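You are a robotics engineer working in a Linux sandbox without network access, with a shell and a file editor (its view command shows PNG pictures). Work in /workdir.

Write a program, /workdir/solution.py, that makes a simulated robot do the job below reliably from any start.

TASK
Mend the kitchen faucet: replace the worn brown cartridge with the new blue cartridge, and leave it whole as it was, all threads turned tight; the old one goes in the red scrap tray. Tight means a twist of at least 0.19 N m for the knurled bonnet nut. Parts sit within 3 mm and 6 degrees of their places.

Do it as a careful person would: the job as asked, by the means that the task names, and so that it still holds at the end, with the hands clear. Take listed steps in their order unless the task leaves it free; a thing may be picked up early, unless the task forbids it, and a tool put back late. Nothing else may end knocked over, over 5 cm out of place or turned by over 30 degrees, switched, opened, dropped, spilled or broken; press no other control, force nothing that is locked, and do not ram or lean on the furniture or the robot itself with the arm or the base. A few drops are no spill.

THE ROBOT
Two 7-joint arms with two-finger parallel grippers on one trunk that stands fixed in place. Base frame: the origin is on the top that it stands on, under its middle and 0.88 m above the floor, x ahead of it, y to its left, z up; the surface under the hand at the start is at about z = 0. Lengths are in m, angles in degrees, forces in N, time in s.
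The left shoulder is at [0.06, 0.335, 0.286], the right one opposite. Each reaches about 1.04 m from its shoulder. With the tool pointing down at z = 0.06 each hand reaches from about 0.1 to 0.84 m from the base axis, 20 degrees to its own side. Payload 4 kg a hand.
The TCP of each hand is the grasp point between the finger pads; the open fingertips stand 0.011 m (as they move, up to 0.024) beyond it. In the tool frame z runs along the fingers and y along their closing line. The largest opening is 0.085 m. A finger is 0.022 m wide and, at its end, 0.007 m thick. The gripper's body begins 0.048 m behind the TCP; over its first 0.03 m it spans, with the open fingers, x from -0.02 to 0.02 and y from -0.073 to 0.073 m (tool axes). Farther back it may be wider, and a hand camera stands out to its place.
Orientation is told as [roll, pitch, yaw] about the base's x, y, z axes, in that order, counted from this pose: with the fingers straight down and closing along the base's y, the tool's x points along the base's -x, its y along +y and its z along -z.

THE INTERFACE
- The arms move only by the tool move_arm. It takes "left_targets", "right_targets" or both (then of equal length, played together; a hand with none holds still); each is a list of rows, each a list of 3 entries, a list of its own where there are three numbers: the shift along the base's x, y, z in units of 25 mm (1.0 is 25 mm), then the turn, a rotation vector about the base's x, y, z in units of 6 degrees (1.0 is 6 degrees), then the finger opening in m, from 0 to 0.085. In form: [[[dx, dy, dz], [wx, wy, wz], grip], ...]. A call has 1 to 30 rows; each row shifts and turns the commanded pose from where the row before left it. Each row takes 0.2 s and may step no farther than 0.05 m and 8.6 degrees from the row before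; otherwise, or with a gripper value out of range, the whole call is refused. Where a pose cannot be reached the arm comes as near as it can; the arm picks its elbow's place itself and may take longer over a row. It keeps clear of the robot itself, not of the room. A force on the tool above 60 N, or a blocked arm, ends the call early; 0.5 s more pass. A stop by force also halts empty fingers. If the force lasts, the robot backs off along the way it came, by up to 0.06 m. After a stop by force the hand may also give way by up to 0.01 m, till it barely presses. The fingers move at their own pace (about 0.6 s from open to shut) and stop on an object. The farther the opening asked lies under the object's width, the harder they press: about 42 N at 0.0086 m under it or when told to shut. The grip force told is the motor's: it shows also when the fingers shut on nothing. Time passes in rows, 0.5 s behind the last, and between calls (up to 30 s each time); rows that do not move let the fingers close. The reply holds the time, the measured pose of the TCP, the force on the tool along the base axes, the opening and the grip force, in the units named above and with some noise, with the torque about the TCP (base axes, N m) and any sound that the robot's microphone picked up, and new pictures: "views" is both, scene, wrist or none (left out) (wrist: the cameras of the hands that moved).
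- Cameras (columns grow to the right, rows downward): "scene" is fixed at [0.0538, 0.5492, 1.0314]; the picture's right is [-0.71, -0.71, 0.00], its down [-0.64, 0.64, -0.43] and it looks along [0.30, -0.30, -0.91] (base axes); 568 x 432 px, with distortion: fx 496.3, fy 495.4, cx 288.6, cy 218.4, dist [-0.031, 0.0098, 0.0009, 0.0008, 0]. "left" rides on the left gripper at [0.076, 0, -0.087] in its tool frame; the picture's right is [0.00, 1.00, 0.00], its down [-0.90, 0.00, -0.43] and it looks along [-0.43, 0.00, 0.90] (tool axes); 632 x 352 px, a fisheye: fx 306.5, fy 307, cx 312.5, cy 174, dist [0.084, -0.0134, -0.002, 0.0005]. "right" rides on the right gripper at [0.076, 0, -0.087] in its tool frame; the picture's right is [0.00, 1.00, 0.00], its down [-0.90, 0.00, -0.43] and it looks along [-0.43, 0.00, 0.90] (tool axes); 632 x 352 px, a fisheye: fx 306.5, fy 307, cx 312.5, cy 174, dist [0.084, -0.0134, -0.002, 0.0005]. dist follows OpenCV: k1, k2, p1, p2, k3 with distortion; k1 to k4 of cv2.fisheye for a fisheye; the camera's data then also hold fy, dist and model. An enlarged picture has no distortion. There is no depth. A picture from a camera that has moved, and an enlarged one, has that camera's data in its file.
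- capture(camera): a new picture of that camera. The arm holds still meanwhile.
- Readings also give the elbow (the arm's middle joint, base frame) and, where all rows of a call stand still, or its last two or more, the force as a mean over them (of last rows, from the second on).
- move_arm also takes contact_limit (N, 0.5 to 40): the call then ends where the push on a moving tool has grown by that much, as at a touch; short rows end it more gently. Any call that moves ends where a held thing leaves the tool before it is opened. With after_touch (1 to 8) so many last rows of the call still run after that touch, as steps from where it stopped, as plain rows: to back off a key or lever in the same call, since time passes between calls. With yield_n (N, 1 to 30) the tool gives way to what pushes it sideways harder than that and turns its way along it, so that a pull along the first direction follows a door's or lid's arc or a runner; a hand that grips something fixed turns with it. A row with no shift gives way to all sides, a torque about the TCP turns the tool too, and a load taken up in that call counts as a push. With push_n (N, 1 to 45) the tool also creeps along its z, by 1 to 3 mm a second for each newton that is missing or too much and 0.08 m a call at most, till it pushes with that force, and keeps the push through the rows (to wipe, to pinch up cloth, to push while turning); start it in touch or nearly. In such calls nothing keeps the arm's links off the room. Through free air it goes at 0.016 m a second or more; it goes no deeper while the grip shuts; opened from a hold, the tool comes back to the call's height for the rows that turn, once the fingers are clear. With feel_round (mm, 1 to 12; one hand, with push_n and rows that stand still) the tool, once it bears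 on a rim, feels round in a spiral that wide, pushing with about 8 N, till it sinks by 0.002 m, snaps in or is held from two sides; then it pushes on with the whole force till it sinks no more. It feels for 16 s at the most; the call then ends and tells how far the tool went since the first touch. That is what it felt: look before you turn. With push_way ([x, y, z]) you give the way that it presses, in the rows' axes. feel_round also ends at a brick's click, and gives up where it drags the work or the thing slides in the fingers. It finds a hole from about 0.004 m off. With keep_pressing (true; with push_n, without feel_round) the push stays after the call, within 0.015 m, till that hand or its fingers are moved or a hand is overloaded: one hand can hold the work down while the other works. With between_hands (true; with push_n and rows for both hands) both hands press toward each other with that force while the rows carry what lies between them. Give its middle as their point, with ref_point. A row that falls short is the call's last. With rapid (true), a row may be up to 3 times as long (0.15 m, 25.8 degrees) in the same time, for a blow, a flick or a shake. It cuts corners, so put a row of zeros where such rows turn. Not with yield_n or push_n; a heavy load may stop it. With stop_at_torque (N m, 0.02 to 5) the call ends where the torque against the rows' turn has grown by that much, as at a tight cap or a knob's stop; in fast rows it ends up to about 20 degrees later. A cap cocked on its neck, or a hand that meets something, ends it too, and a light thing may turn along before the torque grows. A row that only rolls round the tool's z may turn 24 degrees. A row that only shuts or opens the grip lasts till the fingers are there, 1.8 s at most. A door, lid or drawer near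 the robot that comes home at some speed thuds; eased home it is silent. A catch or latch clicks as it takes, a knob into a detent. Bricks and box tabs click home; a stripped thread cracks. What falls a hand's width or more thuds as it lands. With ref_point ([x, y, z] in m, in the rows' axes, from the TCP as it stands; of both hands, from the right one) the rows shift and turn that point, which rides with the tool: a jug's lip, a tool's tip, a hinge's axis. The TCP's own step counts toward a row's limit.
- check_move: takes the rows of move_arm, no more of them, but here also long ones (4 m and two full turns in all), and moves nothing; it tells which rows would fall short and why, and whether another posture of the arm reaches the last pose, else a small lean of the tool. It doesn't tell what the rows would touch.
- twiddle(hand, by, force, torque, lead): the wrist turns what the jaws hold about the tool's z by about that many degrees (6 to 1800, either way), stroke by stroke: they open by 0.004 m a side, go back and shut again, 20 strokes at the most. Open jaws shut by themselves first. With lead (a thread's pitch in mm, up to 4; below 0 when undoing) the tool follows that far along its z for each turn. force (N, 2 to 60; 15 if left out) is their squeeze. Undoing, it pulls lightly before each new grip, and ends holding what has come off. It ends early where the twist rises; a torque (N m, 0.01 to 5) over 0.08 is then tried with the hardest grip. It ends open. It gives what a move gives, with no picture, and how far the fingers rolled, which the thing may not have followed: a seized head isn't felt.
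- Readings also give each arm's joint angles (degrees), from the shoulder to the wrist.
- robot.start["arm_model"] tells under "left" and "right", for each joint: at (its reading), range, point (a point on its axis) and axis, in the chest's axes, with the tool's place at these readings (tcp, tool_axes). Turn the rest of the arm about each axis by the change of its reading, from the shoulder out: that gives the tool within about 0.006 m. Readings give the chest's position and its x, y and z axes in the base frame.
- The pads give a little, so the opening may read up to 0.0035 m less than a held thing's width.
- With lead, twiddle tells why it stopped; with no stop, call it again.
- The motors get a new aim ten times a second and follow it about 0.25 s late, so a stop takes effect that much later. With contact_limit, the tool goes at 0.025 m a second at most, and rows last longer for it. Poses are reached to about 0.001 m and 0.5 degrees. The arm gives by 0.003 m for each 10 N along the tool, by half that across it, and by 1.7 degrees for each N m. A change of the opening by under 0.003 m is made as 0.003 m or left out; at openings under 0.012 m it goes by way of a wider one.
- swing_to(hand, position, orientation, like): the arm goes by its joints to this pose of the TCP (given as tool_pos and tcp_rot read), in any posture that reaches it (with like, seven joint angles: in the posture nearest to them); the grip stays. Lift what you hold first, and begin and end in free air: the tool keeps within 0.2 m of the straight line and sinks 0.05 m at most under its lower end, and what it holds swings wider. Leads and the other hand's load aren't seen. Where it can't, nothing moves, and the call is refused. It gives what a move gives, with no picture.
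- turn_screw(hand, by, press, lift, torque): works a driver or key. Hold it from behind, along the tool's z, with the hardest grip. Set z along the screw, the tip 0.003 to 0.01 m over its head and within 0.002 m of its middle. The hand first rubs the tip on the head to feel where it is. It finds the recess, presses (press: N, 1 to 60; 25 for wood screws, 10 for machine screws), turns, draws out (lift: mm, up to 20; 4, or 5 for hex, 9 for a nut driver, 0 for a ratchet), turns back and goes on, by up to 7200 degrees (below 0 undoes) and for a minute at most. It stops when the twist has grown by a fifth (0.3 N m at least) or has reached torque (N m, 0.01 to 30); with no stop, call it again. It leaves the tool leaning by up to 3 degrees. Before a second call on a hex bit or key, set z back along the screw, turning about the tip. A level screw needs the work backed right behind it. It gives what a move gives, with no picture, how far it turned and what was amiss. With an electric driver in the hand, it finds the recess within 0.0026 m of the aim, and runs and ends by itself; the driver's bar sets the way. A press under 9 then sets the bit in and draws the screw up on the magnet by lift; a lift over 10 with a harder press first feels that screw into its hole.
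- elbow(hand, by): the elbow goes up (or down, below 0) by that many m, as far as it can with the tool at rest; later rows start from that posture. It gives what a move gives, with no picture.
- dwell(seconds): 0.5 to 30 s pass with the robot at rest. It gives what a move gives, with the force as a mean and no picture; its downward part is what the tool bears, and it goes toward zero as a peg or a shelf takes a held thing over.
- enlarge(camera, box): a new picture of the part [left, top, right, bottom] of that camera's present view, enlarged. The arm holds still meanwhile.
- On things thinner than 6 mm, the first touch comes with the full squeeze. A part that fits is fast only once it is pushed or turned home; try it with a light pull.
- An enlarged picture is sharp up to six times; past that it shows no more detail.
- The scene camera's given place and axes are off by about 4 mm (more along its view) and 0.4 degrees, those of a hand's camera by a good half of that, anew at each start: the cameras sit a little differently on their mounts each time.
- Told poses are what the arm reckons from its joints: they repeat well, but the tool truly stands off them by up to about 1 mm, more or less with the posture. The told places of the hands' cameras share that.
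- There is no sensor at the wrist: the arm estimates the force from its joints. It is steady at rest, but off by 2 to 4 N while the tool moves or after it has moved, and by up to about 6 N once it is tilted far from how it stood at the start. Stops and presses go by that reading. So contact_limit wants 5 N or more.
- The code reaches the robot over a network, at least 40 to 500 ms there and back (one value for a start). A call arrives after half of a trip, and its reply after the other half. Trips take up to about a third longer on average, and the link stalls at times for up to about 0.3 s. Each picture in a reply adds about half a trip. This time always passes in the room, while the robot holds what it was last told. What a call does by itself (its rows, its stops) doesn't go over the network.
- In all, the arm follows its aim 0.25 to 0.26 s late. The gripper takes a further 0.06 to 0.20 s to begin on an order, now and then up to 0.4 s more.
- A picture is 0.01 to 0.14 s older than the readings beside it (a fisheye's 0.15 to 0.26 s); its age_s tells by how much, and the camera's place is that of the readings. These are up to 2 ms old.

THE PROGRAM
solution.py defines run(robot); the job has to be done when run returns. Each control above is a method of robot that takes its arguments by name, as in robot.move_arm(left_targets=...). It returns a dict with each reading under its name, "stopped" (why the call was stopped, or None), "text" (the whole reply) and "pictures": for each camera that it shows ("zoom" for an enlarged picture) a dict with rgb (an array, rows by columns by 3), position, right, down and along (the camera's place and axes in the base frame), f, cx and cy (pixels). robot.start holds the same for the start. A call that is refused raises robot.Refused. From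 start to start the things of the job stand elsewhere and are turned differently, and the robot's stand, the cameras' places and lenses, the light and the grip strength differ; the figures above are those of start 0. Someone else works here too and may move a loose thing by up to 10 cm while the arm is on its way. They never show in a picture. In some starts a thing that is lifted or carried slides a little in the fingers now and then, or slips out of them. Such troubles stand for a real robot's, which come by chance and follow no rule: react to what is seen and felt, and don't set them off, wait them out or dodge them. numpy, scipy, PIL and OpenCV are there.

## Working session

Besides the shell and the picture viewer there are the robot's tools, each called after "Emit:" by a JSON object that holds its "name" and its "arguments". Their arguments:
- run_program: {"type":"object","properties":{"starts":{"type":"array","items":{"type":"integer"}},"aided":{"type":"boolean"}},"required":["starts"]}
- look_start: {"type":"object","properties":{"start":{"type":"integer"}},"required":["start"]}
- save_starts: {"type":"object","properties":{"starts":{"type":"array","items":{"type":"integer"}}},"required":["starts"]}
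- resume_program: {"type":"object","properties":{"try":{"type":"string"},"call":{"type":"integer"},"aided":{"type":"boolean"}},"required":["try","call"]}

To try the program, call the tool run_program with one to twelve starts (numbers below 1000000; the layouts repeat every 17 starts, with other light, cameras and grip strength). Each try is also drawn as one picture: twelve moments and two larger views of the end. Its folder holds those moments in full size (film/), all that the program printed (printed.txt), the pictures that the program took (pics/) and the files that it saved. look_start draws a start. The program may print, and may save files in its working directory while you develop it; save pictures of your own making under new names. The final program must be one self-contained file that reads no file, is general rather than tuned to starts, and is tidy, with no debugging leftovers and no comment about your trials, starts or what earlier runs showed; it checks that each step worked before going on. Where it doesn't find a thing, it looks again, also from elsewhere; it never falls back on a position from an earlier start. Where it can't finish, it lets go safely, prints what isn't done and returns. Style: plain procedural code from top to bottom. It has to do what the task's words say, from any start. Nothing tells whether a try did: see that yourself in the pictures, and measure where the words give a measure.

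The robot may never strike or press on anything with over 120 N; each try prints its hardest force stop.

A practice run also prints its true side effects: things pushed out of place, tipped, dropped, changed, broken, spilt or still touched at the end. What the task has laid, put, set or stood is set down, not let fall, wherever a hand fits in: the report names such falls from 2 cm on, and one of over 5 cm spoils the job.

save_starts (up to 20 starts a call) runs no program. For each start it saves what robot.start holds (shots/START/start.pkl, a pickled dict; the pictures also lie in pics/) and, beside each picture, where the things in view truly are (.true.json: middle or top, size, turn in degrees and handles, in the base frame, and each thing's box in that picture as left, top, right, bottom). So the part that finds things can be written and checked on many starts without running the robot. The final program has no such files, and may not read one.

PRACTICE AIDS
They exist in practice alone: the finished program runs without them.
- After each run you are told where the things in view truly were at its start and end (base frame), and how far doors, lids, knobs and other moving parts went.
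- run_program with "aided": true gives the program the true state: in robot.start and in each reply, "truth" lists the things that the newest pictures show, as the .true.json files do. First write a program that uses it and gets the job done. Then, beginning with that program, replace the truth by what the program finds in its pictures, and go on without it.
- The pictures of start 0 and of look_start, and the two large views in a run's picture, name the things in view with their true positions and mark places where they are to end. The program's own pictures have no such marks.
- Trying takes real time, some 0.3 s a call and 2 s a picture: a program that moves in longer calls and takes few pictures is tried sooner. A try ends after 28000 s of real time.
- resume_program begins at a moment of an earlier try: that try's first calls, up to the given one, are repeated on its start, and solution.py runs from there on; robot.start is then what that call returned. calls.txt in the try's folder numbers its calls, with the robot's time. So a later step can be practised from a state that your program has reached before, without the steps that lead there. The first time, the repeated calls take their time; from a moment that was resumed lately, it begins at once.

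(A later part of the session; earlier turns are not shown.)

```bash
mkdir -p /workdir/dev; cd /workdir; cat > dev/base.py <<'EOF'
import numpy as np, cv2, pickle, json
from scipy.spatial.transform import Rotation as Rot
R0=np.diag([-1.,1.,-1.])
G={}
def rot(r,p,y): return Rot.from_euler('xyz',[r,p,y],degrees=True).as_matrix()@R0
def upd(r):
    G['last']=r
    for t in r.get('truth',[]) or []:
        G.setdefault('T',{})[t['name']]=t
    return r
def pos(): return np.array(G['last'][G['hand']+'_tool_pos'])
def ori(): return rot(*G['last'][G['hand']+'_tcp_rot'])
def rd(k): return G['last'][G['hand']+'_'+k]
def show(tag=''):
    r=G['last']
    print(tag,'t',r['clock'],'p',rd('tool_pos'),'r',rd('tcp_rot'),'F',rd('contact_force'),'M',rd('moment'),'w',rd('width'),'g',rd('grip_force'),'j',rd('joint angles'),'stop',r['stopped'])
    extra=[l for l in r['text'].split('\n') if not l.startswith(('left_','right_','clock','chest'))]
    if extra: print('    ',extra)
def rows(rs,**kw):
    return upd(G['robot'].move_arm(**{G['hand']+'_targets':rs},**kw))
def row(d=(0,0,0),w=(0,0,0),g=None):
    if g is not None: G['grip']=g
    return [[float(x)/0.025 for x in d],[float(x)/6 for x in w],float(G['grip'])]
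def go(p=None,R=None,g=None,step=0.03,turn=8,still=0,**kw):
    d=np.zeros(3) if p is None else np.array(p)-pos()
    w=np.zeros(3) if R is None else Rot.from_matrix(R@ori().T).as_rotvec(degrees=True)
    n=int(max(1,np.ceil(np.linalg.norm(d)/step),np.ceil(np.linalg.norm(w)/turn)))
    rs=[row(d/n,w/n,g)]*n+[row()]*still
    while rs:
        r=rows(rs[:30],**kw); rs=rs[30:]
        if r['stopped']: break
    return r
def save(name,r):
    for c,p in r['pictures'].items():
        cv2.imwrite(f'{name}.png',p['rgb'][:,:,::-1])
        pickle.dump(dict(pic=p,truth=r.get('truth'),pos=pos(),R=ori()),open(f'{name}.pkl','wb'))
def snap(name,box=None,cam=None):
    cam=cam or G['hand']
    r=G['robot'].capture(camera=cam) if box is None else G['robot'].enlarge(camera=cam,box=[int(b) for b in box])
    for t in r.get('truth',[]) or []: G.setdefault('T',{})[t['name']]=t
    if G['hand']+'_tool_pos' in r: G['last']=r
    save(name,r); return r
def lookpose(target,dist,az,tilt):
    # camera looks at target, from direction az (deg, the way it looks), tilt from straight down
    R=rot(0,25.5-tilt,az)
    along=R@np.array([-0.43,0,0.903]); cam=np.array(target)-dist*along
    return cam-R@np.array([0.076,0,-0.087]),R
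def init(robot,hand):
    G.update(robot=robot,hand=hand,grip=0.085); upd(robot.start)
def truth(*names):
    for n,t in G.get('T',{}).items():
        if any(k in n for k in ('cartridge','dome','lever h','nut','ring','washer','faucet','tray')) or n in names: print('   T',{k:v for k,v in t.items() if k!='box'})
EOF
cat > dev/e1.py <<'EOF'
def run(robot):
    init(robot,'left'); truth()
    T=G['T']; c=np.array(T['dome cover']['centre']); a=T['dome cover']['yaw']+90
    ex=np.array([np.cos(np.radians(a)),np.sin(np.radians(a)),0]); ey=np.array([-ex[1],ex[0],0])
    p,R=lookpose(c*[1,1,0]+ex*0.17+[0,0,0.12],0.28,a,50); print(p)
    go(p,R); show('card')
    r=snap('card'); print(r.keys())
    for i,b in enumerate([(150,40,330,180),(300,40,480,180),(150,150,330,290),(300,150,480,290)]):
        r=snap(f'card{i}',b); print(r['text'],{k:(v.shape if k=='rgb' else v) for k,v in r['pictures']['zoom'].items()})
    p,R=lookpose(c+[0,0,0.03],0.22,a,25.5); go(p,R); show('top')
    snap('f0'); snap('f0z',(250,110,380,240))
    p,R=lookpose(c+[0,0,0.01],0.24,a-90,55); go(p+[0,0,0.05],R); go(p); show('side')
    snap('f1'); snap('f1z',(240,100,390,250))
    go(p+[0,0,0.08])
    n=np.array(T['new blue cartridge']['centre'])
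    p,R=lookpose(n,0.25,a-90,25.5); go(p+[0,0,0.1],R); show('new')
    snap('n0'); snap('n0z',(260,120,365,225))
    p,R=lookpose(n,0.25,a,45); go(p+[0,0,0.05],R); show('new')
    snap('n1'); snap('n1z',(260,120,365,225))
    truth()
EOF
cat dev/base.py dev/e1.py > solution.py
```

```text
(no output)
```

Emit:
{"name": "run_program", "arguments": {"starts": [1], "aided": true}}

```text
start 1: the program ran to its end; ended at 18 s after 20 calls; force stops 0; side effects: none; picture: runs/003_start1/film.png
truly, at the start (base frame, m): new blue cartridge middle [0.367, 0.197, 0.053], turned 170.0 degrees; dome cover middle [0.344, 0.333, 0.112], turned -93.0 degrees; lever handle middle [0.31, 0.335, 0.155], turned -93.0 degrees; red scrap tray top [0.317, 0.044, 0.019], turned -93.0 degrees; outlet tester middle [0.564, 0.068, 0.377], turned -93.0 degrees; sander switch middle [0.496, -0.004, 0.108], turned to -25.0 degrees (shut -25.0, open 25.0); laser measure middle [0.609, 0.326, 0.374], turned 177.0 degrees; tape measure middle [0.586, -0.064, 0.38], turned -113.0 degrees; red scrap tray middle [0.317, 0.044, 0.029], turned -93.0 degrees; line laser middle [0.601, 0.196, 0.408], turned 177.0 degrees; orbital sander middle [0.539, -0.02, 0.078], turned 87.0 degrees; stud finder middle [0.627, 0.645, 0.376], turned 177.0 degrees; carpenters pencil middle [0.575, -0.173, 0.364], turned 180.0 degrees; stud finder button middle [0.642, 0.644, 0.395], slid to -0.0 (shut 0.0, open 0.003); sander battery middle [0.616, -0.013, 0.083], turned 87.0 degrees; faucet body middle [0.296, 0.336, 0.058], turned -93.0 degrees
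truly, at the end (base frame, m): new blue cartridge middle [0.367, 0.197, 0.053], turned 170.0 degrees; dome cover middle [0.344, 0.333, 0.112], turned -93.0 degrees; lever handle middle [0.31, 0.335, 0.155], turned -93.0 degrees; red scrap tray top [0.317, 0.044, 0.019], turned -93.0 degrees; outlet tester middle [0.564, 0.068, 0.377], turned -93.0 degrees; faucet body middle [0.296, 0.336, 0.058], turned -93.0 degrees; sander switch middle [0.496, -0.004, 0.108], turned to -25.0 degrees (shut -25.0, open 25.0); red scrap tray middle [0.317, 0.044, 0.029], turned -93.0 degrees; faucet job board middle [0.334, 0.334, 0.015], turned -93.0 degrees; tape measure middle [0.586, -0.064, 0.38], turned -113.0 degrees; line laser middle [0.601, 0.196, 0.408], turned 177.0 degrees; orbital sander middle [0.539, -0.02, 0.078], turned 87.0 degrees; carpenters pencil middle [0.575, -0.173, 0.364], turned 180.0 degrees; sander battery middle [0.616, -0.013, 0.083], turned 87.0 degrees; faucet leaflet middle [0.585, 0.326, 0.133], turned -92.0 degrees; sanding pad middle [0.539, -0.011, 0.007], turned to -0.0 degrees (shut 0.0, open 360.0)
truly, parts that move: sander switch turns from -25 (shut) to 25 (open) degrees: -25 at the start, -25 to -25 on the way, -25 at the end; stud finder button slides from 0 (shut) to 3 (open) mm: -0 at the start, -0 to -0 on the way, -0 at the end; sanding pad turns from 0 (shut) to 360 (open) degrees: -0 at the start, -0 to -0 on the way, -0 at the end
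0019]), 'down': array([ 0.6455, -0.0324,  0.7631]), 'along': array([ 0.762 , -0.041 , -0.6462]), 'f': 964.9, 'cx': 574.5, 'cy': 151.8, 'age_s': 0.238, 'rgb': (632, 632, 3)}
3.13 times; it has an f, cx and cy of its own {'position': array([0.2995, 0.3353, 0.3001]), 'right': array([ 0.0522,  0.9986, -0.002 ]), 'down': array([ 0.6455, -0.0323,  0.7631]), 'along': array([ 0.762 , -0.0411, -0.6462]), 'f': 958.4, 'cx': 40.5, 'cy': 152.0, 'age_s': 0.252, 'rgb': (632, 632, 3)}
top t 4.0 p [0.3263, 0.3334, 0.2542] r [0.0, -0.3, -3.1] F [-1.9, 0.2, 0.8] M [0.25, -0.37, -0.05] w 0.0851 g 0.0 j [0.7, -2.1, 1.7, 119.1, 0.0, 62.7, -175.9] stop None
     ["left joints allow a turn about the tool's z of: [350.0, 0.0]"]
side t 8.5 p [0.3477, 0.4205, 0.2212] r [-0.1, -29.2, -93.0] F [-1.3, -1.3, 0.8] M [0.4, -0.28, -0.14] w 0.0851 g 0.0 j [-25.5, 18.7, 17.9, 109.9, -25.9, 76.4, -31.7] stop None
     ["left joints allow a turn about the tool's z of: [220.0, -190.0]"]
new t 12.8 p [0.3685, 0.2288, 0.2905] r [0.4, -0.5, -92.8] F [-2.6, 2.1, -0.7] M [-0.1, -0.01, -0.09] w 0.0851 g 0.0 j [11.2, 3.7, -6.8, 106.0, 0.1, 69.8, -105.2] stop None
     ["left joints allow a turn about the tool's z of: [280.0, -70.0]"]
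new t 17.2 p [0.2906, 0.2011, 0.2235] r [-0.3, -19.6, -3.1] F [-1.0, 1.3, 0.6] M [0.06, 0.18, -0.12] w 0.0851 g 0.1 j [-39.9, -26.3, -54.1, 135.4, -25.8, 43.4, -175.4] stop None
     ["left joints allow a turn about the tool's z of: [360.0, -20.0]"]
   T {'name': 'new blue cartridge', 'centre': [0.367, 0.197, 0.053], 'size': [0.035, 0.038, 0.076], 'yaw': 170.0, 'tilt': 0, 'foot_top_z': [0.015, 0.091]}
   T {'name': 'dome cover', 'centre': [0.344, 0.333, 0.112], 'size': [0.056, 0.056, 0.049], 'yaw': -93.0, 'tilt': 0, 'foot_top_z': [0.087, 0.136]}
   T {'name': 'lever handle', 'centre': [0.31, 0.335, 0.155], 'size': [0.038, 0.105, 0.035], 'yaw': -93.0, 'tilt': 0, 'foot_top_z': [0.138, 0.173]}
   T {'name': 'red scrap tray', 'centre': [0.317, 0.044, 0.029], 'size': [0.11, 0.14, 0.028], 'yaw': -93.0, 'tilt': 0, 'foot_top_z': [0.015, 0.043]}
   T {'name': 'faucet body', 'centre': [0.296, 0.336, 0.058], 'size': [0.2, 0.196, 0.086], 'yaw': -93.0, 'tilt': 0, 'foot_top_z': [0.015, 0.101]}
   T {'name': 'faucet leaflet', 'centre': [0.585, 0.326, 0.133], 'size': [0.42, 0.193, 0.265], 'yaw': -92.0, 'tilt': 0, 'foot_top_z': [0.0, 0.265]}
   T {'name': 'faucet job board', 'centre': [0.334, 0.334, 0.015], 'size': [0.72, 0.26, 0.029], 'yaw': -93.0, 'tilt': 0, 'foot_top_z': [0.0, 0.029]}
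```

```bash
cd /workdir; ls runs/003_start1 runs/003_start1/*/; cat runs/003_start1/calls.txt | cut -c1-200; head -c 2500 runs/003_start1/printed.txt; cat > dev/mont.py <<'EOF'
import sys,cv2,numpy as np
def mont(out,n,files,h=None):
    ims=[cv2.imread(f) if isinstance(f,str) else f for f in files]
    if h: ims=[cv2.resize(i,(int(i.shape[1]*h/i.shape[0]),h),interpolation=cv2.INTER_AREA if h<i.shape[0] else cv2.INTER_CUBIC) for i in ims]
    H=max(i.shape[0] for i in ims);W=max(i.shape[1] for i in ims)
    o=np.zeros((H*((len(ims)+n-1)//n),W*n,3),np.uint8)
    for k,im in enumerate(ims):
        y,x=k//n*H,k%n*W
        o[y:y+im.shape[0],x:x+im.shape[1]]=im
        if isinstance(files[k],str): cv2.putText(o,'/'.join(files[k].split('/')[-2:])[:-4],(x+3,y+14),0,0.45,(0,255,255),1)
    cv2.imwrite(out,o)
if __name__=='__main__':
    a=sys.argv[2].split(':')
    mont('/workdir/pics/'+sys.argv[1]+'.png',int(a[0]),sys.argv[3:],int(a[1]) if len(a)>1 else None)
EOF
cd runs/003_start1; python3 ../../dev/mont.py a 2 card3.png card2.png card1.png card0.png; python3 ../../dev/mont.py b 3 f0z.png f1z.png card.png n0z.png n1z.png f1.png
```

```text
runs/003_start1:
calls.txt
card.pkl
card.png
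card0.pkl
card0.png
card1.pkl
card1.png
card2.pkl
card2.png
card3.pkl
card3.png
f0.pkl
f0.png
f0z.pkl
f0z.png
f1.pkl
f1.png
f1z.pkl
f1z.png
film
film.png
n0.pkl
n0.png
n0z.pkl
n0z.png
n1.pkl
n1.png
n1z.pkl
n1z.png
pics
printed.txt
solution.py

runs/003_start1/film/:
00_0s.png
01_0s.png
02_8s.png
03_8s.png
04_8s.png
05_8s.png
06_13s.png
07_13s.png
08_13s.png
09_13s.png
10_18s.png
11_18s.png

runs/003_start1/pics/:
000_left.json
000_left.png
000_right.json
000_right.png
000_scene.json
000_scene.png
002_left.json
002_left.png
003_zoom.json
003_zoom.png
004_zoom.json
004_zoom.png
005_zoom.json
005_zoom.png
006_zoom.json
006_zoom.png
008_left.json
008_left.png
009_zoom.json
009_zoom.png
013_left.json
013_left.png
014_zoom.json
014_zoom.png
018_left.json
018_left.png
019_zoom.json
019_zoom.png
021_left.json
021_left.png
022_zoom.json
022_zoom.png
1 1.8 s move_arm
2 1.9 s capture
3 2.0 s enlarge
4 2.2 s enlarge
5 2.3 s enlarge
6 2.5 s enlarge
7 4.0 s move_arm
8 4.1 s capture
9 4.2 s enlarge
10 7.6 s move_arm
11 8.5 s move_arm
12 8.6 s capture
13 8.8 s enlarge
14 10.0 s move_arm
15 12.8 s move_arm
16 12.8 s capture
17 13.0 s enlarge
18 17.2 s move_arm
19 17.3 s capture
20 17.5 s enlarge
   T {'name': 'new blue cartridge', 'centre': [0.367, 0.197, 0.053], 'size': [0.035, 0.038, 0.076], 'yaw': 170.0, 'tilt': 0, 'foot_top_z': [0.015, 0.091]}
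   T {'name': 'dome cover', 'centre': [0.344, 0.333, 0.112], 'size': [0.056, 0.056, 0.049], 'yaw': -93.0, 'tilt': 0, 'foot_top_z': [0.087, 0.136]}
   T {'name': 'lever handle', 'centre': [0.31, 0.335, 0.155], 'size': [0.038, 0.105, 0.035], 'yaw': -93.0, 'tilt': 0, 'foot_top_z': [0.138, 0.173]}
   T {'name': 'red scrap tray', 'centre': [0.317, 0.044, 0.029], 'size': [0.11, 0.14, 0.028], 'yaw': -93.0, 'tilt': 0, 'foot_top_z': [0.015, 0.043]}
   T {'name': 'faucet body', 'centre': [0.296, 0.336, 0.058], 'size': [0.2, 0.196, 0.086], 'yaw': -93.0, 'tilt': 0, 'foot_top_z': [0.015, 0.101]}
[0.40474163 0.32981667 0.2524956 ]
card t 1.8 p [0.4045, 0.3301, 0.2525] r [0.0, -24.3, -3.0] F [-1.0, 0.9, 1.1] M [0.04, 0.11, 0.07] w 0.0851 g 0.1 j [9.9, -6.9, 10.7, 129.3, -0.6, 33.2, -175.5] stop None
     ["left joints allow a turn about the tool's z of: [360.0, 0.0]"]
dict_keys(['stopped', 'text', 'taken', 'truth', 'pictures'])
3.11 times; it has an f, cx and cy of its own {'position': array([0.2993, 0.3351, 0.2999]), 'right': array([ 0.0525,  0.9986, -0.0013]), 'down': array([ 0.6457, -0.033 ,  0.7628]), 'along': array([ 0.7617, -0.0409, -0.6465]), 'f': 952.0, 'cx': 574.8, 'cy': 542.5, 'age_s': 0.251, 'rgb': (632, 632, 3)}
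3.08 times; it has an f, cx and cy of its own {'position': array([0.2994, 0.3352, 0.3   ]), 'right': array([ 0.0524,  0.9986, -0.0017]), 'down': array([ 0.6456, -0.0326,  0.763 ]), 'along': array([ 0.7619, -0.041 , -0.6463]), 'f': 945.0, 'cx': 40.4, 'cy': 542.1, 'age_s': 0.245, 'rgb': (632, 632, 3)}
3.15 times; it has an f, cx and cy of its own {'position': array([0.2994, 0.3353, 0.3   ]), 'right': array([ 0.0523,  0.9986, -0.0019]), 'down': array([ 0.6455, -0.0324,  0.7631]), 'along': array([ 0.762 , -0.041 , -0.6462]), 'f': 964.9, 'cx': 574.5, 'cy': 151.8, 'age_s': 0.238, 'rgb': (632, 632, 3)}
3.13 times; it has an f, cx and cy of its own {'position': array([0.2995, 0.3353, 0.3001]), 'right': array([ 0.0522,  0.9986, -0.002 ]), 'down': array([ 0.6455, -0.0323,  0.7631]), 'along': array([ 0.762 , -0.0411, -0.6462]), 'f': 958.4, 'cx': 40.5, 'cy': 152.0, 'age_s': 0.252, 'rgb': (632, 632, 3)}
top t 4.0 p [0.3263, 0.3334, 0.2542] r [0.0, -0.3, -3.1] F [-1.9, 0.2, 0.8] M [0.25, -0.37, -0.05] w 0.0851 g 0.0 j [0.7, -2.1, 1.7, 119.1, 0.0, 62.7, -175.9] stop None
     ["left joints allow a turn about the t
```

View /workdir/pics/b.png

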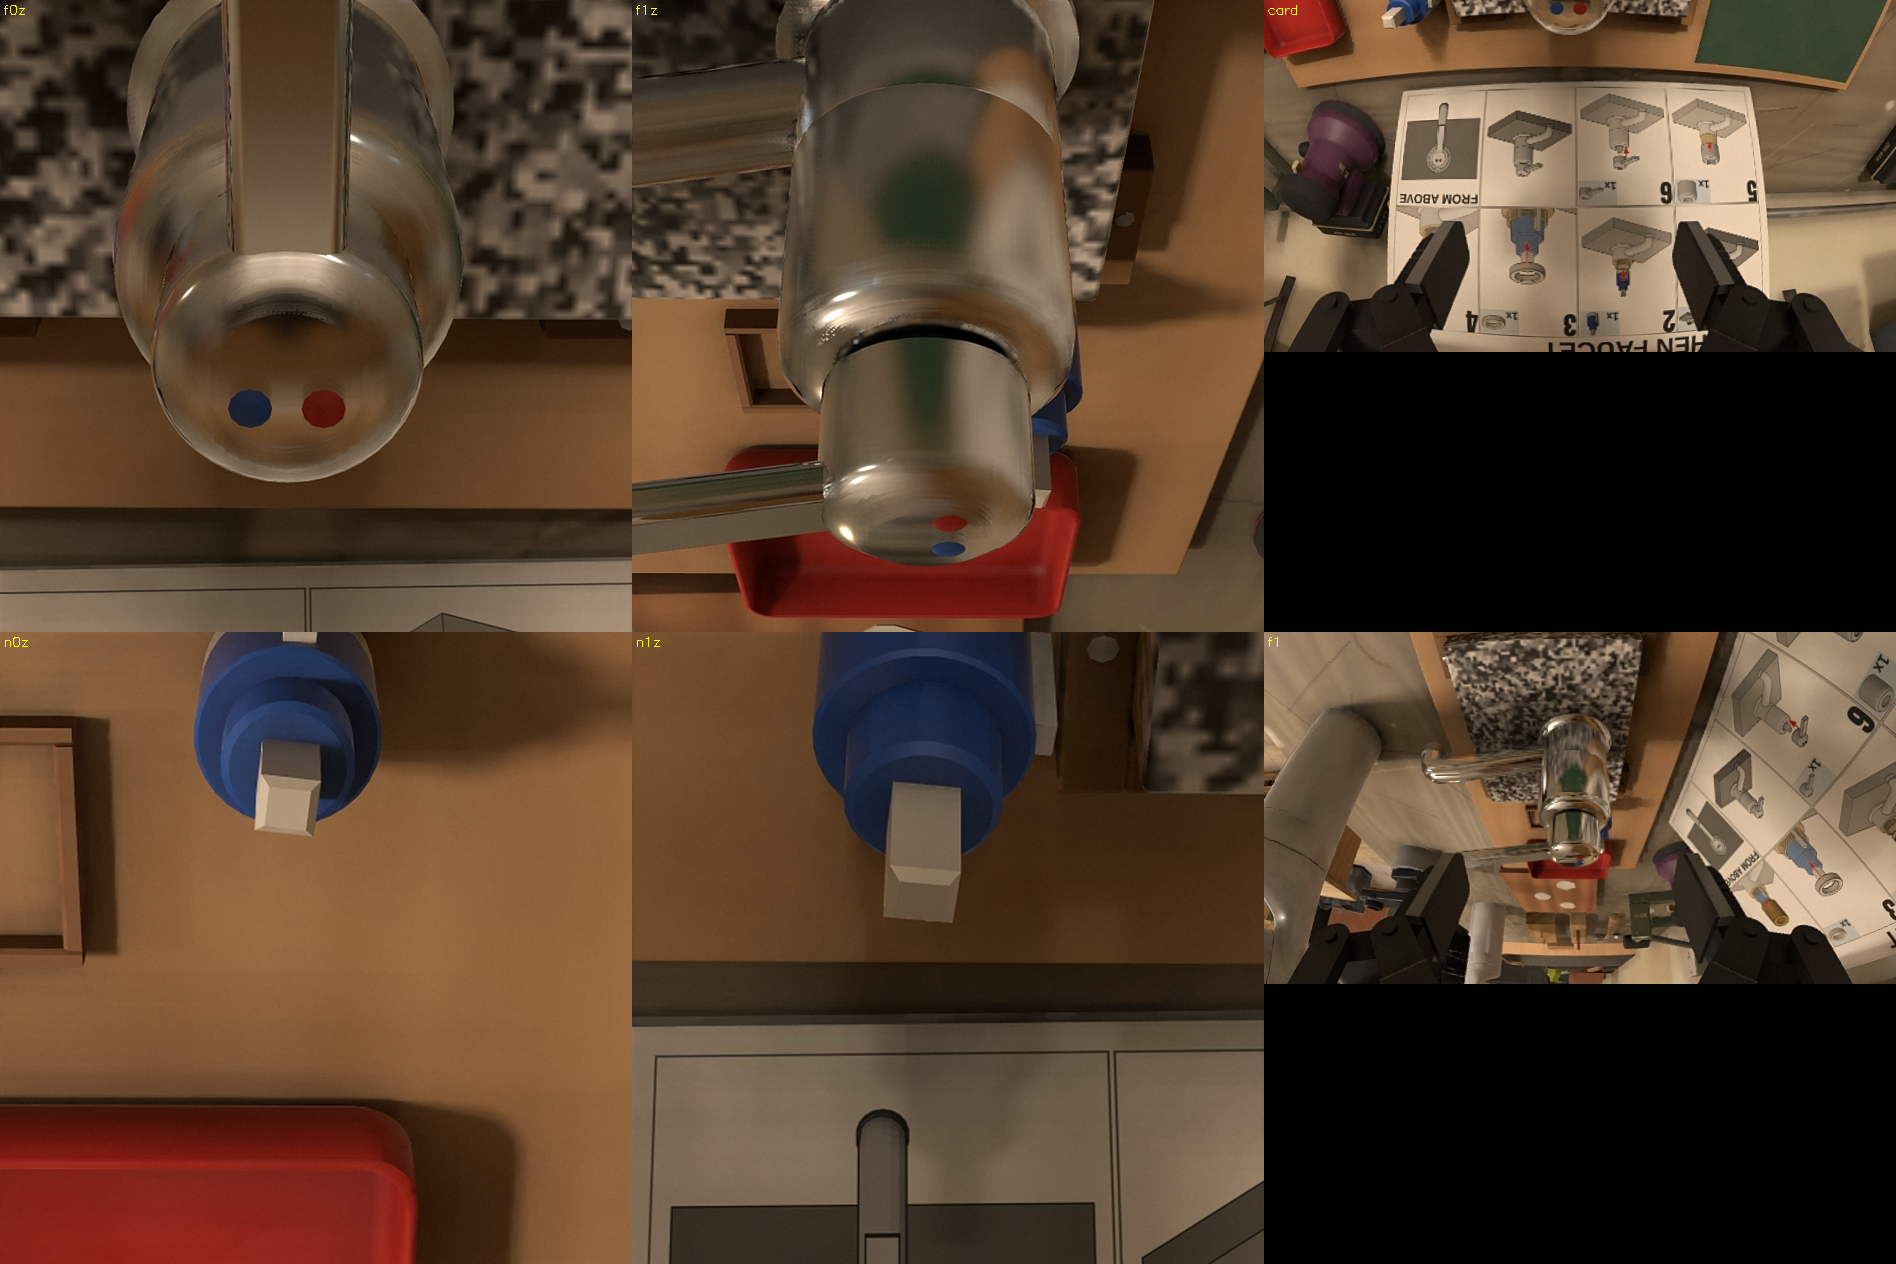

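```bash
cd /workdir; python3 -c "
import cv2,numpy as np
im=[cv2.imread(f'runs/003_start1/card{i}.png') for i in range(4)]
cv2.imwrite('pics/a.png',np.vstack([np.hstack(im[:2]),np.hstack(im[2:])])[::-1,::-1])"
```

```text
(no output)
```

View /workdir/pics/a.png

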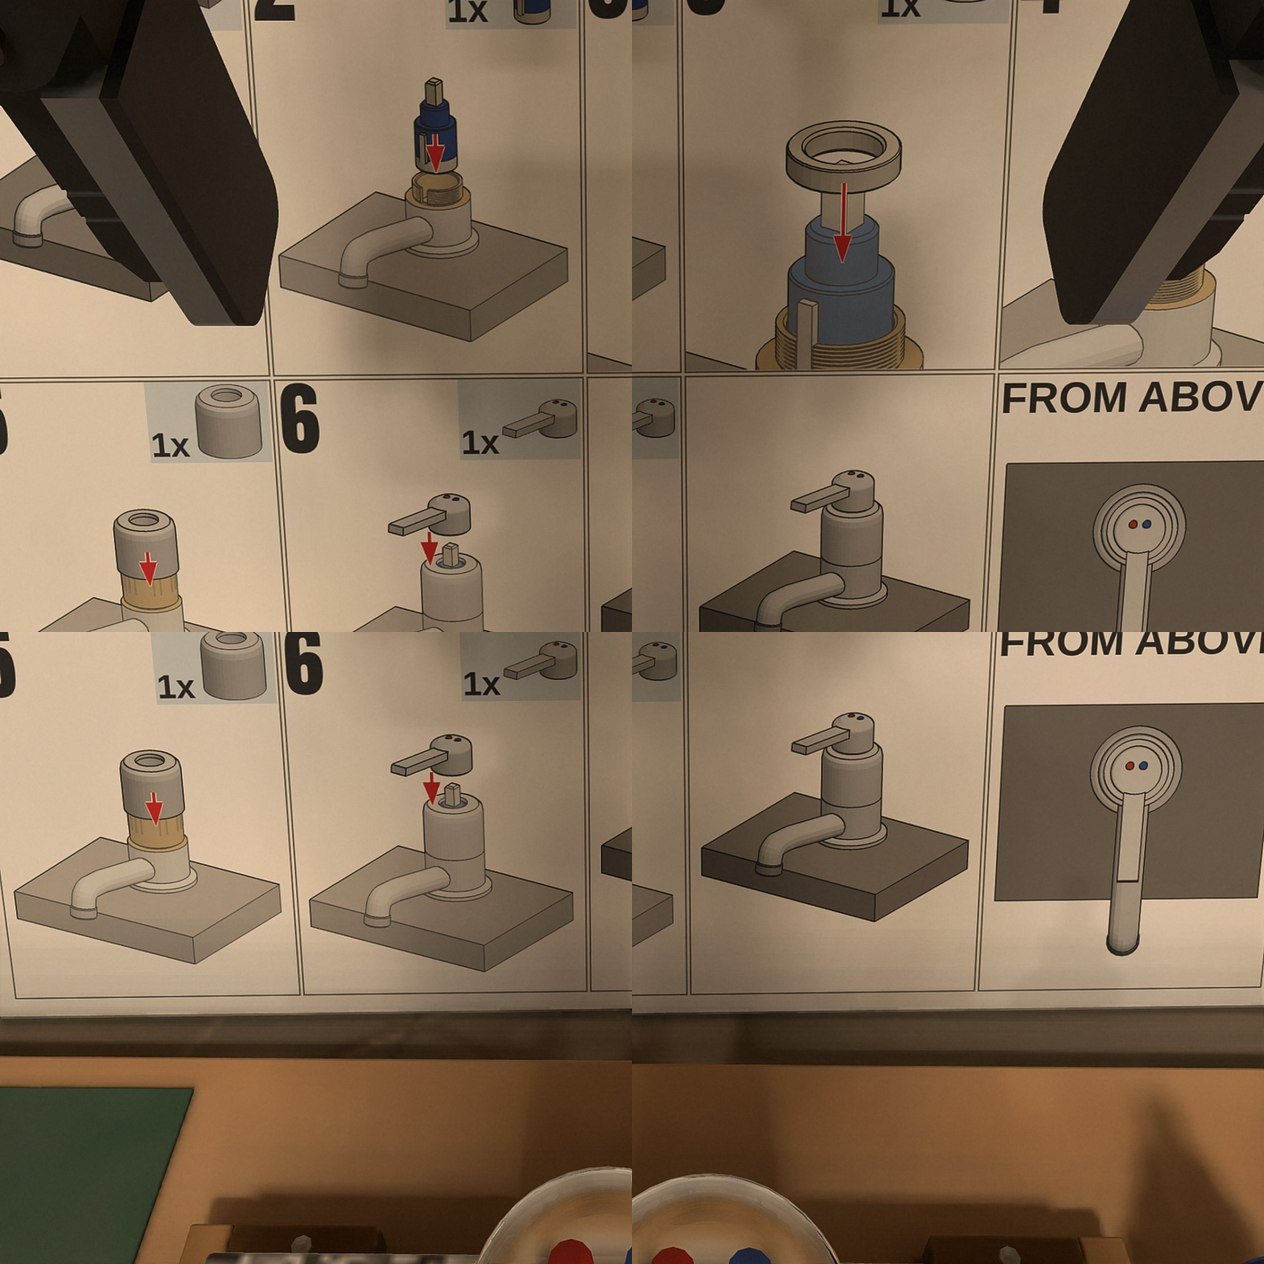

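```bash
cd /workdir; cat >> dev/base.py <<'EOF'
def yawto(y):
    # turn about z the long way if needed: y is unwrapped, G['yaw'] tracks
    cur=G.get('yaw',0); R=ori()
    go(R=rot(0,0,cur)) if abs(R[2,2])<0.9995 else None
    n=int(np.ceil(abs(y-cur)/20))
    if n: rows([row(w=(0,0,(y-cur)/n))]*n)
    G['yaw']=y
def project(pic,P):
    d=np.atleast_2d(P)-pic['position']; x,y,z=d@pic['right'],d@pic['down'],d@pic['along']
    if pic.get('model')=='fisheye':
        r=np.hypot(x,y); th=np.arctan2(r,z); k=pic['dist']
        s=th*(1+k[0]*th**2+k[1]*th**4+k[2]*th**6+k[3]*th**8)/np.maximum(r,1e-9)
        return np.stack([pic['f']*x*s+pic['cx'],pic['fy']*y*s+pic['cy']],-1)
    return np.stack([pic['f']*x/z+pic['cx'],pic['f']*y/z+pic['cy']],-1)
def campic():
    p=dict(G['robot'].start['pictures'].get(G['hand']) or dict(f=306.5,fy=307,cx=312.5,cy=174,dist=[0.084,-0.0134,-0.002,0.0005],model='fisheye')) if 'left' in G['robot'].start['pictures'] else dict(f=306.5,fy=307,cx=312.5,cy=174,dist=[0.084,-0.0134,-0.002,0.0005],model='fisheye')
    R=ori(); p.update(position=pos()+R@[0.076,0,-0.087],right=R@[0,1,0],down=R@[-0.902,0,-0.431],along=R@[-0.431,0,0.902])
    return p
def zoom(name,P,half):
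    p=campic(); u,v=project(p,P)[0]; h=max(53,half*306/np.linalg.norm(np.array(P)-p['position']))
    h=min(h,175); u=np.clip(u,h,631-h); v=np.clip(v,h,351-h)
    return snap(name,(u-h,v-h,u+h,v+h))
EOF
cat > dev/e2.py <<'EOF'
def run(robot):
    init(robot,'left')
    T=G['T']; c=np.array(T['dome cover']['centre'])*[1,1,0]; a=T['dome cover']['yaw']+90
    ex=np.array([np.cos(np.radians(a)),np.sin(np.radians(a)),0]); ey=np.array([-ex[1],ex[0],0]); ez=np.array([0,0,1.])
    go(c+ez*0.26-ex*0.02); yawto(a-180); show('above')
    snap('a0'); zoom('a0z',c+ez*0.14,0.06)
    go(c+ez*0.2); go(c+ez*0.164,step=0.01); show('at')
    rows([row(g=0.0)]); show('grip'); zoom('a1z',c+ez*0.15,0.05)
    for i in range(6):
        rows([row((0,0,0.002))]*1); show('pull')
    go(c+ez*0.23,step=0.01); show('up'); snap('a2'); zoom('a2z',c+ez*0.17,0.06); truth()
    m=c+ey*0.2+ex*0.05
    go(m+ez*0.23); go(m+ez*0.06); go(m+ez*0.03,step=0.002,contact_limit=6); show('down'); snap('a3')
    rows([row(g=0.06)]); go(m+ez*0.2); snap('a4'); zoom('a4z',m+ez*0.03,0.08); truth()
    go(c+ez*0.22); snap('b0'); zoom('b0z',c+ez*0.13,0.05)
    go(c+ez*0.122,g=0.085,step=0.015); rows([row(g=0.0)]); show('grip dome'); zoom('b1z',c+ez*0.12,0.05)
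    for i in range(5):
        rows([row((0,0,0.002))]*1); show('pull')
    truth()
EOF
cat dev/base.py dev/e2.py > solution.py
```

```text
(no output)
```

Emit:
{"name": "run_program", "arguments": {"starts": [1], "aided": true}}

```text
start 1: the program ran to its end; ended at 39 s after 36 calls; force stops 0; side effects: fc dome is still touched; picture: runs/004_start1/film.png
truly, at the start (base frame, m): new blue cartridge middle [0.367, 0.197, 0.053], turned 170.0 degrees; dome cover middle [0.344, 0.333, 0.112], turned -93.0 degrees; lever handle middle [0.31, 0.335, 0.155], turned -93.0 degrees; red scrap tray top [0.317, 0.044, 0.019], turned -93.0 degrees; outlet tester middle [0.564, 0.068, 0.377], turned -93.0 degrees; sander switch middle [0.496, -0.004, 0.108], turned to -25.0 degrees (shut -25.0, open 25.0); laser measure middle [0.609, 0.326, 0.374], turned 177.0 degrees; tape measure middle [0.586, -0.064, 0.38], turned -113.0 degrees; red scrap tray middle [0.317, 0.044, 0.029], turned -93.0 degrees; line laser middle [0.601, 0.196, 0.408], turned 177.0 degrees; orbital sander middle [0.539, -0.02, 0.078], turned 87.0 degrees; stud finder middle [0.627, 0.645, 0.376], turned 177.0 degrees; carpenters pencil middle [0.575, -0.173, 0.364], turned 180.0 degrees; stud finder button middle [0.642, 0.644, 0.395], slid to -0.0 (shut 0.0, open 0.003); sander battery middle [0.616, -0.013, 0.083], turned 87.0 degrees; faucet body middle [0.296, 0.336, 0.058], turned -93.0 degrees
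truly, at the end (base frame, m): new blue cartridge middle [0.367, 0.197, 0.053], turned 170.0 degrees; pressure ring middle [0.344, 0.333, 0.123], turned -93.0 degrees; dome cover middle [0.344, 0.333, 0.121], turned -93.0 degrees; knurled bonnet nut middle [0.344, 0.333, 0.111], turned -93.0 degrees; lever handle middle [0.372, 0.532, 0.035], turned -93.0 degrees; worn brown cartridge middle [0.342, 0.333, 0.117], turned -93.0 degrees; red scrap tray top [0.317, 0.044, 0.019], turned -93.0 degrees; faucet body middle [0.296, 0.336, 0.058], turned -93.0 degrees; faucet job board middle [0.334, 0.334, 0.015], turned -93.0 degrees; outlet tester middle [0.564, 0.068, 0.377], turned -93.0 degrees; sander switch middle [0.496, -0.004, 0.108], turned to -25.0 degrees (shut -25.0, open 25.0); faucet leaflet middle [0.585, 0.326, 0.133], turned -92.0 degrees; tape measure middle [0.586, -0.064, 0.38], turned -113.0 degrees; red scrap tray middle [0.317, 0.044, 0.029], turned -93.0 degrees; line laser middle [0.601, 0.196, 0.408], turned 177.0 degrees; orbital sander middle [0.539, -0.02, 0.078], turned 87.0 degrees
truly, parts that move: sander switch turns from -25 (shut) to 25 (open) degrees: -25 at the start, -25 to -25 on the way, -25 at the end; stud finder button slides from 0 (shut) to 3 (open) mm: -0 at the start, -0 to -0 on the way, -0 at the end
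150.0]"]
pull t 36.2 p [0.3443, 0.3332, 0.126] r [0.0, 0.1, 176.8] F [-2.3, 0.3, -0.2] M [0.18, -0.28, -0.16] w 0.0561 g 48.8 j [45.9, 20.9, 59.6, 132.3, -28.4, 40.3, 37.6] stop None
     ["left joints allow a turn about the tool's z of: [260.0, -150.0]"]
pull t 37.0 p [0.3443, 0.3331, 0.1277] r [0.0, 0.1, 176.7] F [-2.1, -0.5, 0.0] M [0.28, -0.13, -0.29] w 0.0561 g 49.1 j [46.2, 20.6, 59.9, 132.1, -27.9, 40.6, 37.2] stop None
     ["left joints allow a turn about the tool's z of: [260.0, -160.0]"]
pull t 37.8 p [0.3444, 0.3336, 0.1299] r [0.0, 0.1, 176.7] F [-2.2, -0.5, -0.8] M [0.2, -0.2, -0.15] w 0.0561 g 49.1 j [46.7, 20.3, 60.3, 131.9, -27.4, 40.9, 36.6] stop None
     ["left joints allow a turn about the tool's z of: [260.0, -160.0]"]
pull t 38.6 p [0.3447, 0.3331, 0.132] r [0.0, 0.1, 176.8] F [-2.2, 0.8, -0.5] M [0.02, -0.25, -0.16] w 0.0561 g 48.8 j [47.1, 20.0, 60.7, 131.7, -26.9, 41.3, 36.1] stop None
     ["left joints allow a turn about the tool's z of: [260.0, -160.0]"]
   T {'name': 'new blue cartridge', 'centre': [0.367, 0.197, 0.053], 'size': [0.035, 0.038, 0.076], 'yaw': 170.0, 'tilt': 0, 'foot_top_z': [0.015, 0.091]}
   T {'name': 'dome cover', 'centre': [0.344, 0.333, 0.121], 'size': [0.056, 0.056, 0.049], 'yaw': -93.0, 'tilt': 0, 'foot_top_z': [0.097, 0.146]}
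   T {'name': 'lever handle', 'centre': [0.372, 0.532, 0.035], 'size': [0.038, 0.105, 0.035], 'yaw': -93.0, 'tilt': 0, 'foot_top_z': [0.017, 0.052]}
   T {'name': 'red scrap tray', 'centre': [0.317, 0.044, 0.029], 'size': [0.11, 0.14, 0.028], 'yaw': -93.0, 'tilt': 0, 'foot_top_z': [0.015, 0.043]}
   T {'name': 'faucet body', 'centre': [0.296, 0.336, 0.058], 'size': [0.2, 0.196, 0.086], 'yaw': -93.0, 'tilt': 0, 'foot_top_z': [0.015, 0.101]}
   T {'name': 'faucet job board', 'centre': [0.334, 0.334, 0.015], 'size': [0.72, 0.26, 0.029], 'yaw': -93.0, 'tilt': 0, 'foot_top_z': [0.0, 0.029]}
   T {'name': 'faucet leaflet', 'centre': [0.585, 0.326, 0.133], 'size': [0.42, 0.193, 0.265], 'yaw': -92.0, 'tilt': 0, 'foot_top_z': [0.0, 0.265]}
   T {'name': 'knurled bonnet nut', 'centre': [0.344, 0.333, 0.111], 'size': [0.05, 0.05, 0.042], 'yaw': -93.0, 'tilt': 0, 'foot_top_z': [0.09, 0.132]}
   T {'name': 'worn brown cartridge', 'centre': [0.342, 0.333, 0.117], 'size': [0.035, 0.038, 0.076], 'yaw': -93.0, 'tilt': 0, 'foot_top_z': [0.079, 0.155]}
   T {'name': 'pressure ring', 'centre': [0.344, 0.333, 0.123], 'size': [0.037, 0.037, 0.008], 'yaw': -93.0, 'tilt': 0, 'foot_top_z': [0.119, 0.127]}
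```

```bash
cd /workdir; cat > dev/p.sh <<'EOF'
#!/bin/bash
d=$(ls -d /workdir/runs/*_start* | tail -1); [ -n "$1" ] && d=$(ls -d /workdir/runs/$1*|tail -1)
echo $d; grep -v "joints allow a turn about the tool's z of: [^']*\"\]$" $d/printed.txt | grep -v "^   T"
EOF
chmod +x dev/p.sh; dev/p.sh; cd runs/004_start1; python3 ../../dev/mont.py a 3 a0z.png a1z.png a2z.png a4z.png b0z.png b1z.png;python3 ../../dev/mont.py b 2 a0.png a2.png a3.png a4.png
```

```text
/workdir/runs/004_start1
above t 6.4 p [0.324, 0.3341, 0.2596] r [0.2, -0.2, 176.4] F [0.3, -0.9, -0.2] M [0.32, 0.05, -0.08] w 0.0851 g 0.0 j [64.7, -8.1, 60.1, 119.7, 7.6, 64.8, -4.6] stop None
at t 9.2 p [0.3436, 0.3332, 0.1634] r [0.1, -0.2, 176.8] F [-1.5, 1.9, 2.1] M [-0.08, -0.02, -0.08] w 0.0851 g 0.0 j [51.0, 14.3, 62.6, 128.6, -17.7, 46.4, 26.5] stop None
grip t 11.3 p [0.3435, 0.3331, 0.1637] r [0.2, -0.2, 176.8] F [-1.2, 2.3, 2.0] M [-0.15, 0.04, -0.1] w 0.0381 g 48.2 j [51.0, 14.1, 62.6, 128.6, -17.6, 46.4, 26.5] stop None
pull t 12.3 p [0.3435, 0.3331, 0.1637] r [0.2, -0.2, 176.8] F [-0.5, 5.0, -4.0] M [-0.2, 0.03, -0.09] w 0.0381 g 48.4 j [51.1, 14.1, 62.6, 128.6, -17.6, 46.3, 26.4] stop None
pull t 13.1 p [0.3433, 0.3327, 0.1648] r [0.1, -0.2, 176.8] F [-1.4, 2.1, -8.3] M [0.18, -0.09, -0.15] w 0.0381 g 48.4 j [51.5, 13.9, 62.8, 128.5, -17.2, 46.6, 25.8] stop None
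     ["left joints allow a turn about the tool's z of: [160.0, -180.0]", 'heard: pop']
pull t 13.8 p [0.3433, 0.3327, 0.165] r [0.2, -0.2, 176.8] F [-1.9, 0.3, -15.4] M [0.16, -0.09, -0.15] w 0.0381 g 48.0 j [51.4, 13.9, 62.7, 128.5, -17.2, 46.7, 25.9] stop None
pull t 14.6 p [0.3432, 0.3325, 0.1679] r [0.2, -0.1, 176.8] F [-1.9, -0.4, -15.9] M [0.31, -0.27, -0.29] w 0.0381 g 48.3 j [52.0, 13.3, 63.1, 128.3, -16.4, 46.9, 25.0] stop None
pull t 15.4 p [0.3435, 0.3325, 0.1693] r [0.2, -0.3, 176.8] F [-2.3, 0.3, -17.0] M [0.19, -0.14, -0.38] w 0.0381 g 48.5 j [52.3, 13.2, 63.2, 128.0, -16.1, 47.4, 24.7] stop None
pull t 16.2 p [0.3434, 0.3325, 0.1715] r [0.2, -0.2, 176.8] F [-1.5, -2.0, -16.7] M [0.47, -0.2, -0.33] w 0.0381 g 48.2 j [52.6, 12.8, 63.4, 127.8, -15.7, 47.7, 24.2] stop None
up t 18.0 p [0.3448, 0.3331, 0.2343] r [0.1, -0.1, 176.8] F [-2.9, 1.4, -1.9] M [0.01, -0.21, -0.25] w 0.0381 g 48.4 j [64.0, 1.8, 68.1, 120.4, -2.1, 59.1, 8.4] stop None
down t 25.1 p [0.405, 0.5295, 0.0426] r [0.0, 0.1, 176.8] F [-0.3, -0.2, 1.8] M [0.25, 0.07, -0.11] w 0.0381 g 48.0 j [0.2, 42.5, 44.8, 116.5, -47.0, 40.8, 78.3] stop stopped in row 11 (left hand): the force on the tool changed by as much as was asked; the commanded pose now lies on the row's line, as far along as the tool got
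     ["left joints allow a turn about the tool's z of: [200.0, -280.0]", "stopped in row 11 (left hand): the force on the tool changed by as much as was asked; the commanded pose now lies on the row's line, as far along as the tool got"]
grip dome t 34.5 p [0.3444, 0.3332, 0.1221] r [0.0, 0.1, 176.8] F [-2.0, 0.7, 0.9] M [0.08, -0.24, 0.13] w 0.0561 g 48.8 j [45.2, 21.5, 58.9, 132.6, -29.4, 39.6, 38.5] stop None
pull t 35.5 p [0.3444, 0.3333, 0.1239] r [0.0, 0.1, 176.8] F [-1.7, 0.5, 0.2] M [0.05, -0.22, -0.1] w 0.0561 g 48.8 j [45.5, 21.1, 59.2, 132.4, -28.9, 40.0, 38.1] stop None
pull t 36.2 p [0.3443, 0.3332, 0.126] r [0.0, 0.1, 176.8] F [-2.3, 0.3, -0.2] M [0.18, -0.28, -0.16] w 0.0561 g 48.8 j [45.9, 20.9, 59.6, 132.3, -28.4, 40.3, 37.6] stop None
pull t 37.0 p [0.3443, 0.3331, 0.1277] r [0.0, 0.1, 176.7] F [-2.1, -0.5, 0.0] M [0.28, -0.13, -0.29] w 0.0561 g 49.1 j [46.2, 20.6, 59.9, 132.1, -27.9, 40.6, 37.2] stop None
pull t 37.8 p [0.3444, 0.3336, 0.1299] r [0.0, 0.1, 176.7] F [-2.2, -0.5, -0.8] M [0.2, -0.2, -0.15] w 0.0561 g 49.1 j [46.7, 20.3, 60.3, 131.9, -27.4, 40.9, 36.6] stop None
pull t 38.6 p [0.3447, 0.3331, 0.132] r [0.0, 0.1, 176.8] F [-2.2, 0.8, -0.5] M [0.02, -0.25, -0.16] w 0.0561 g 48.8 j [47.1, 20.0, 60.7, 131.7, -26.9, 41.3, 36.1] stop None
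```

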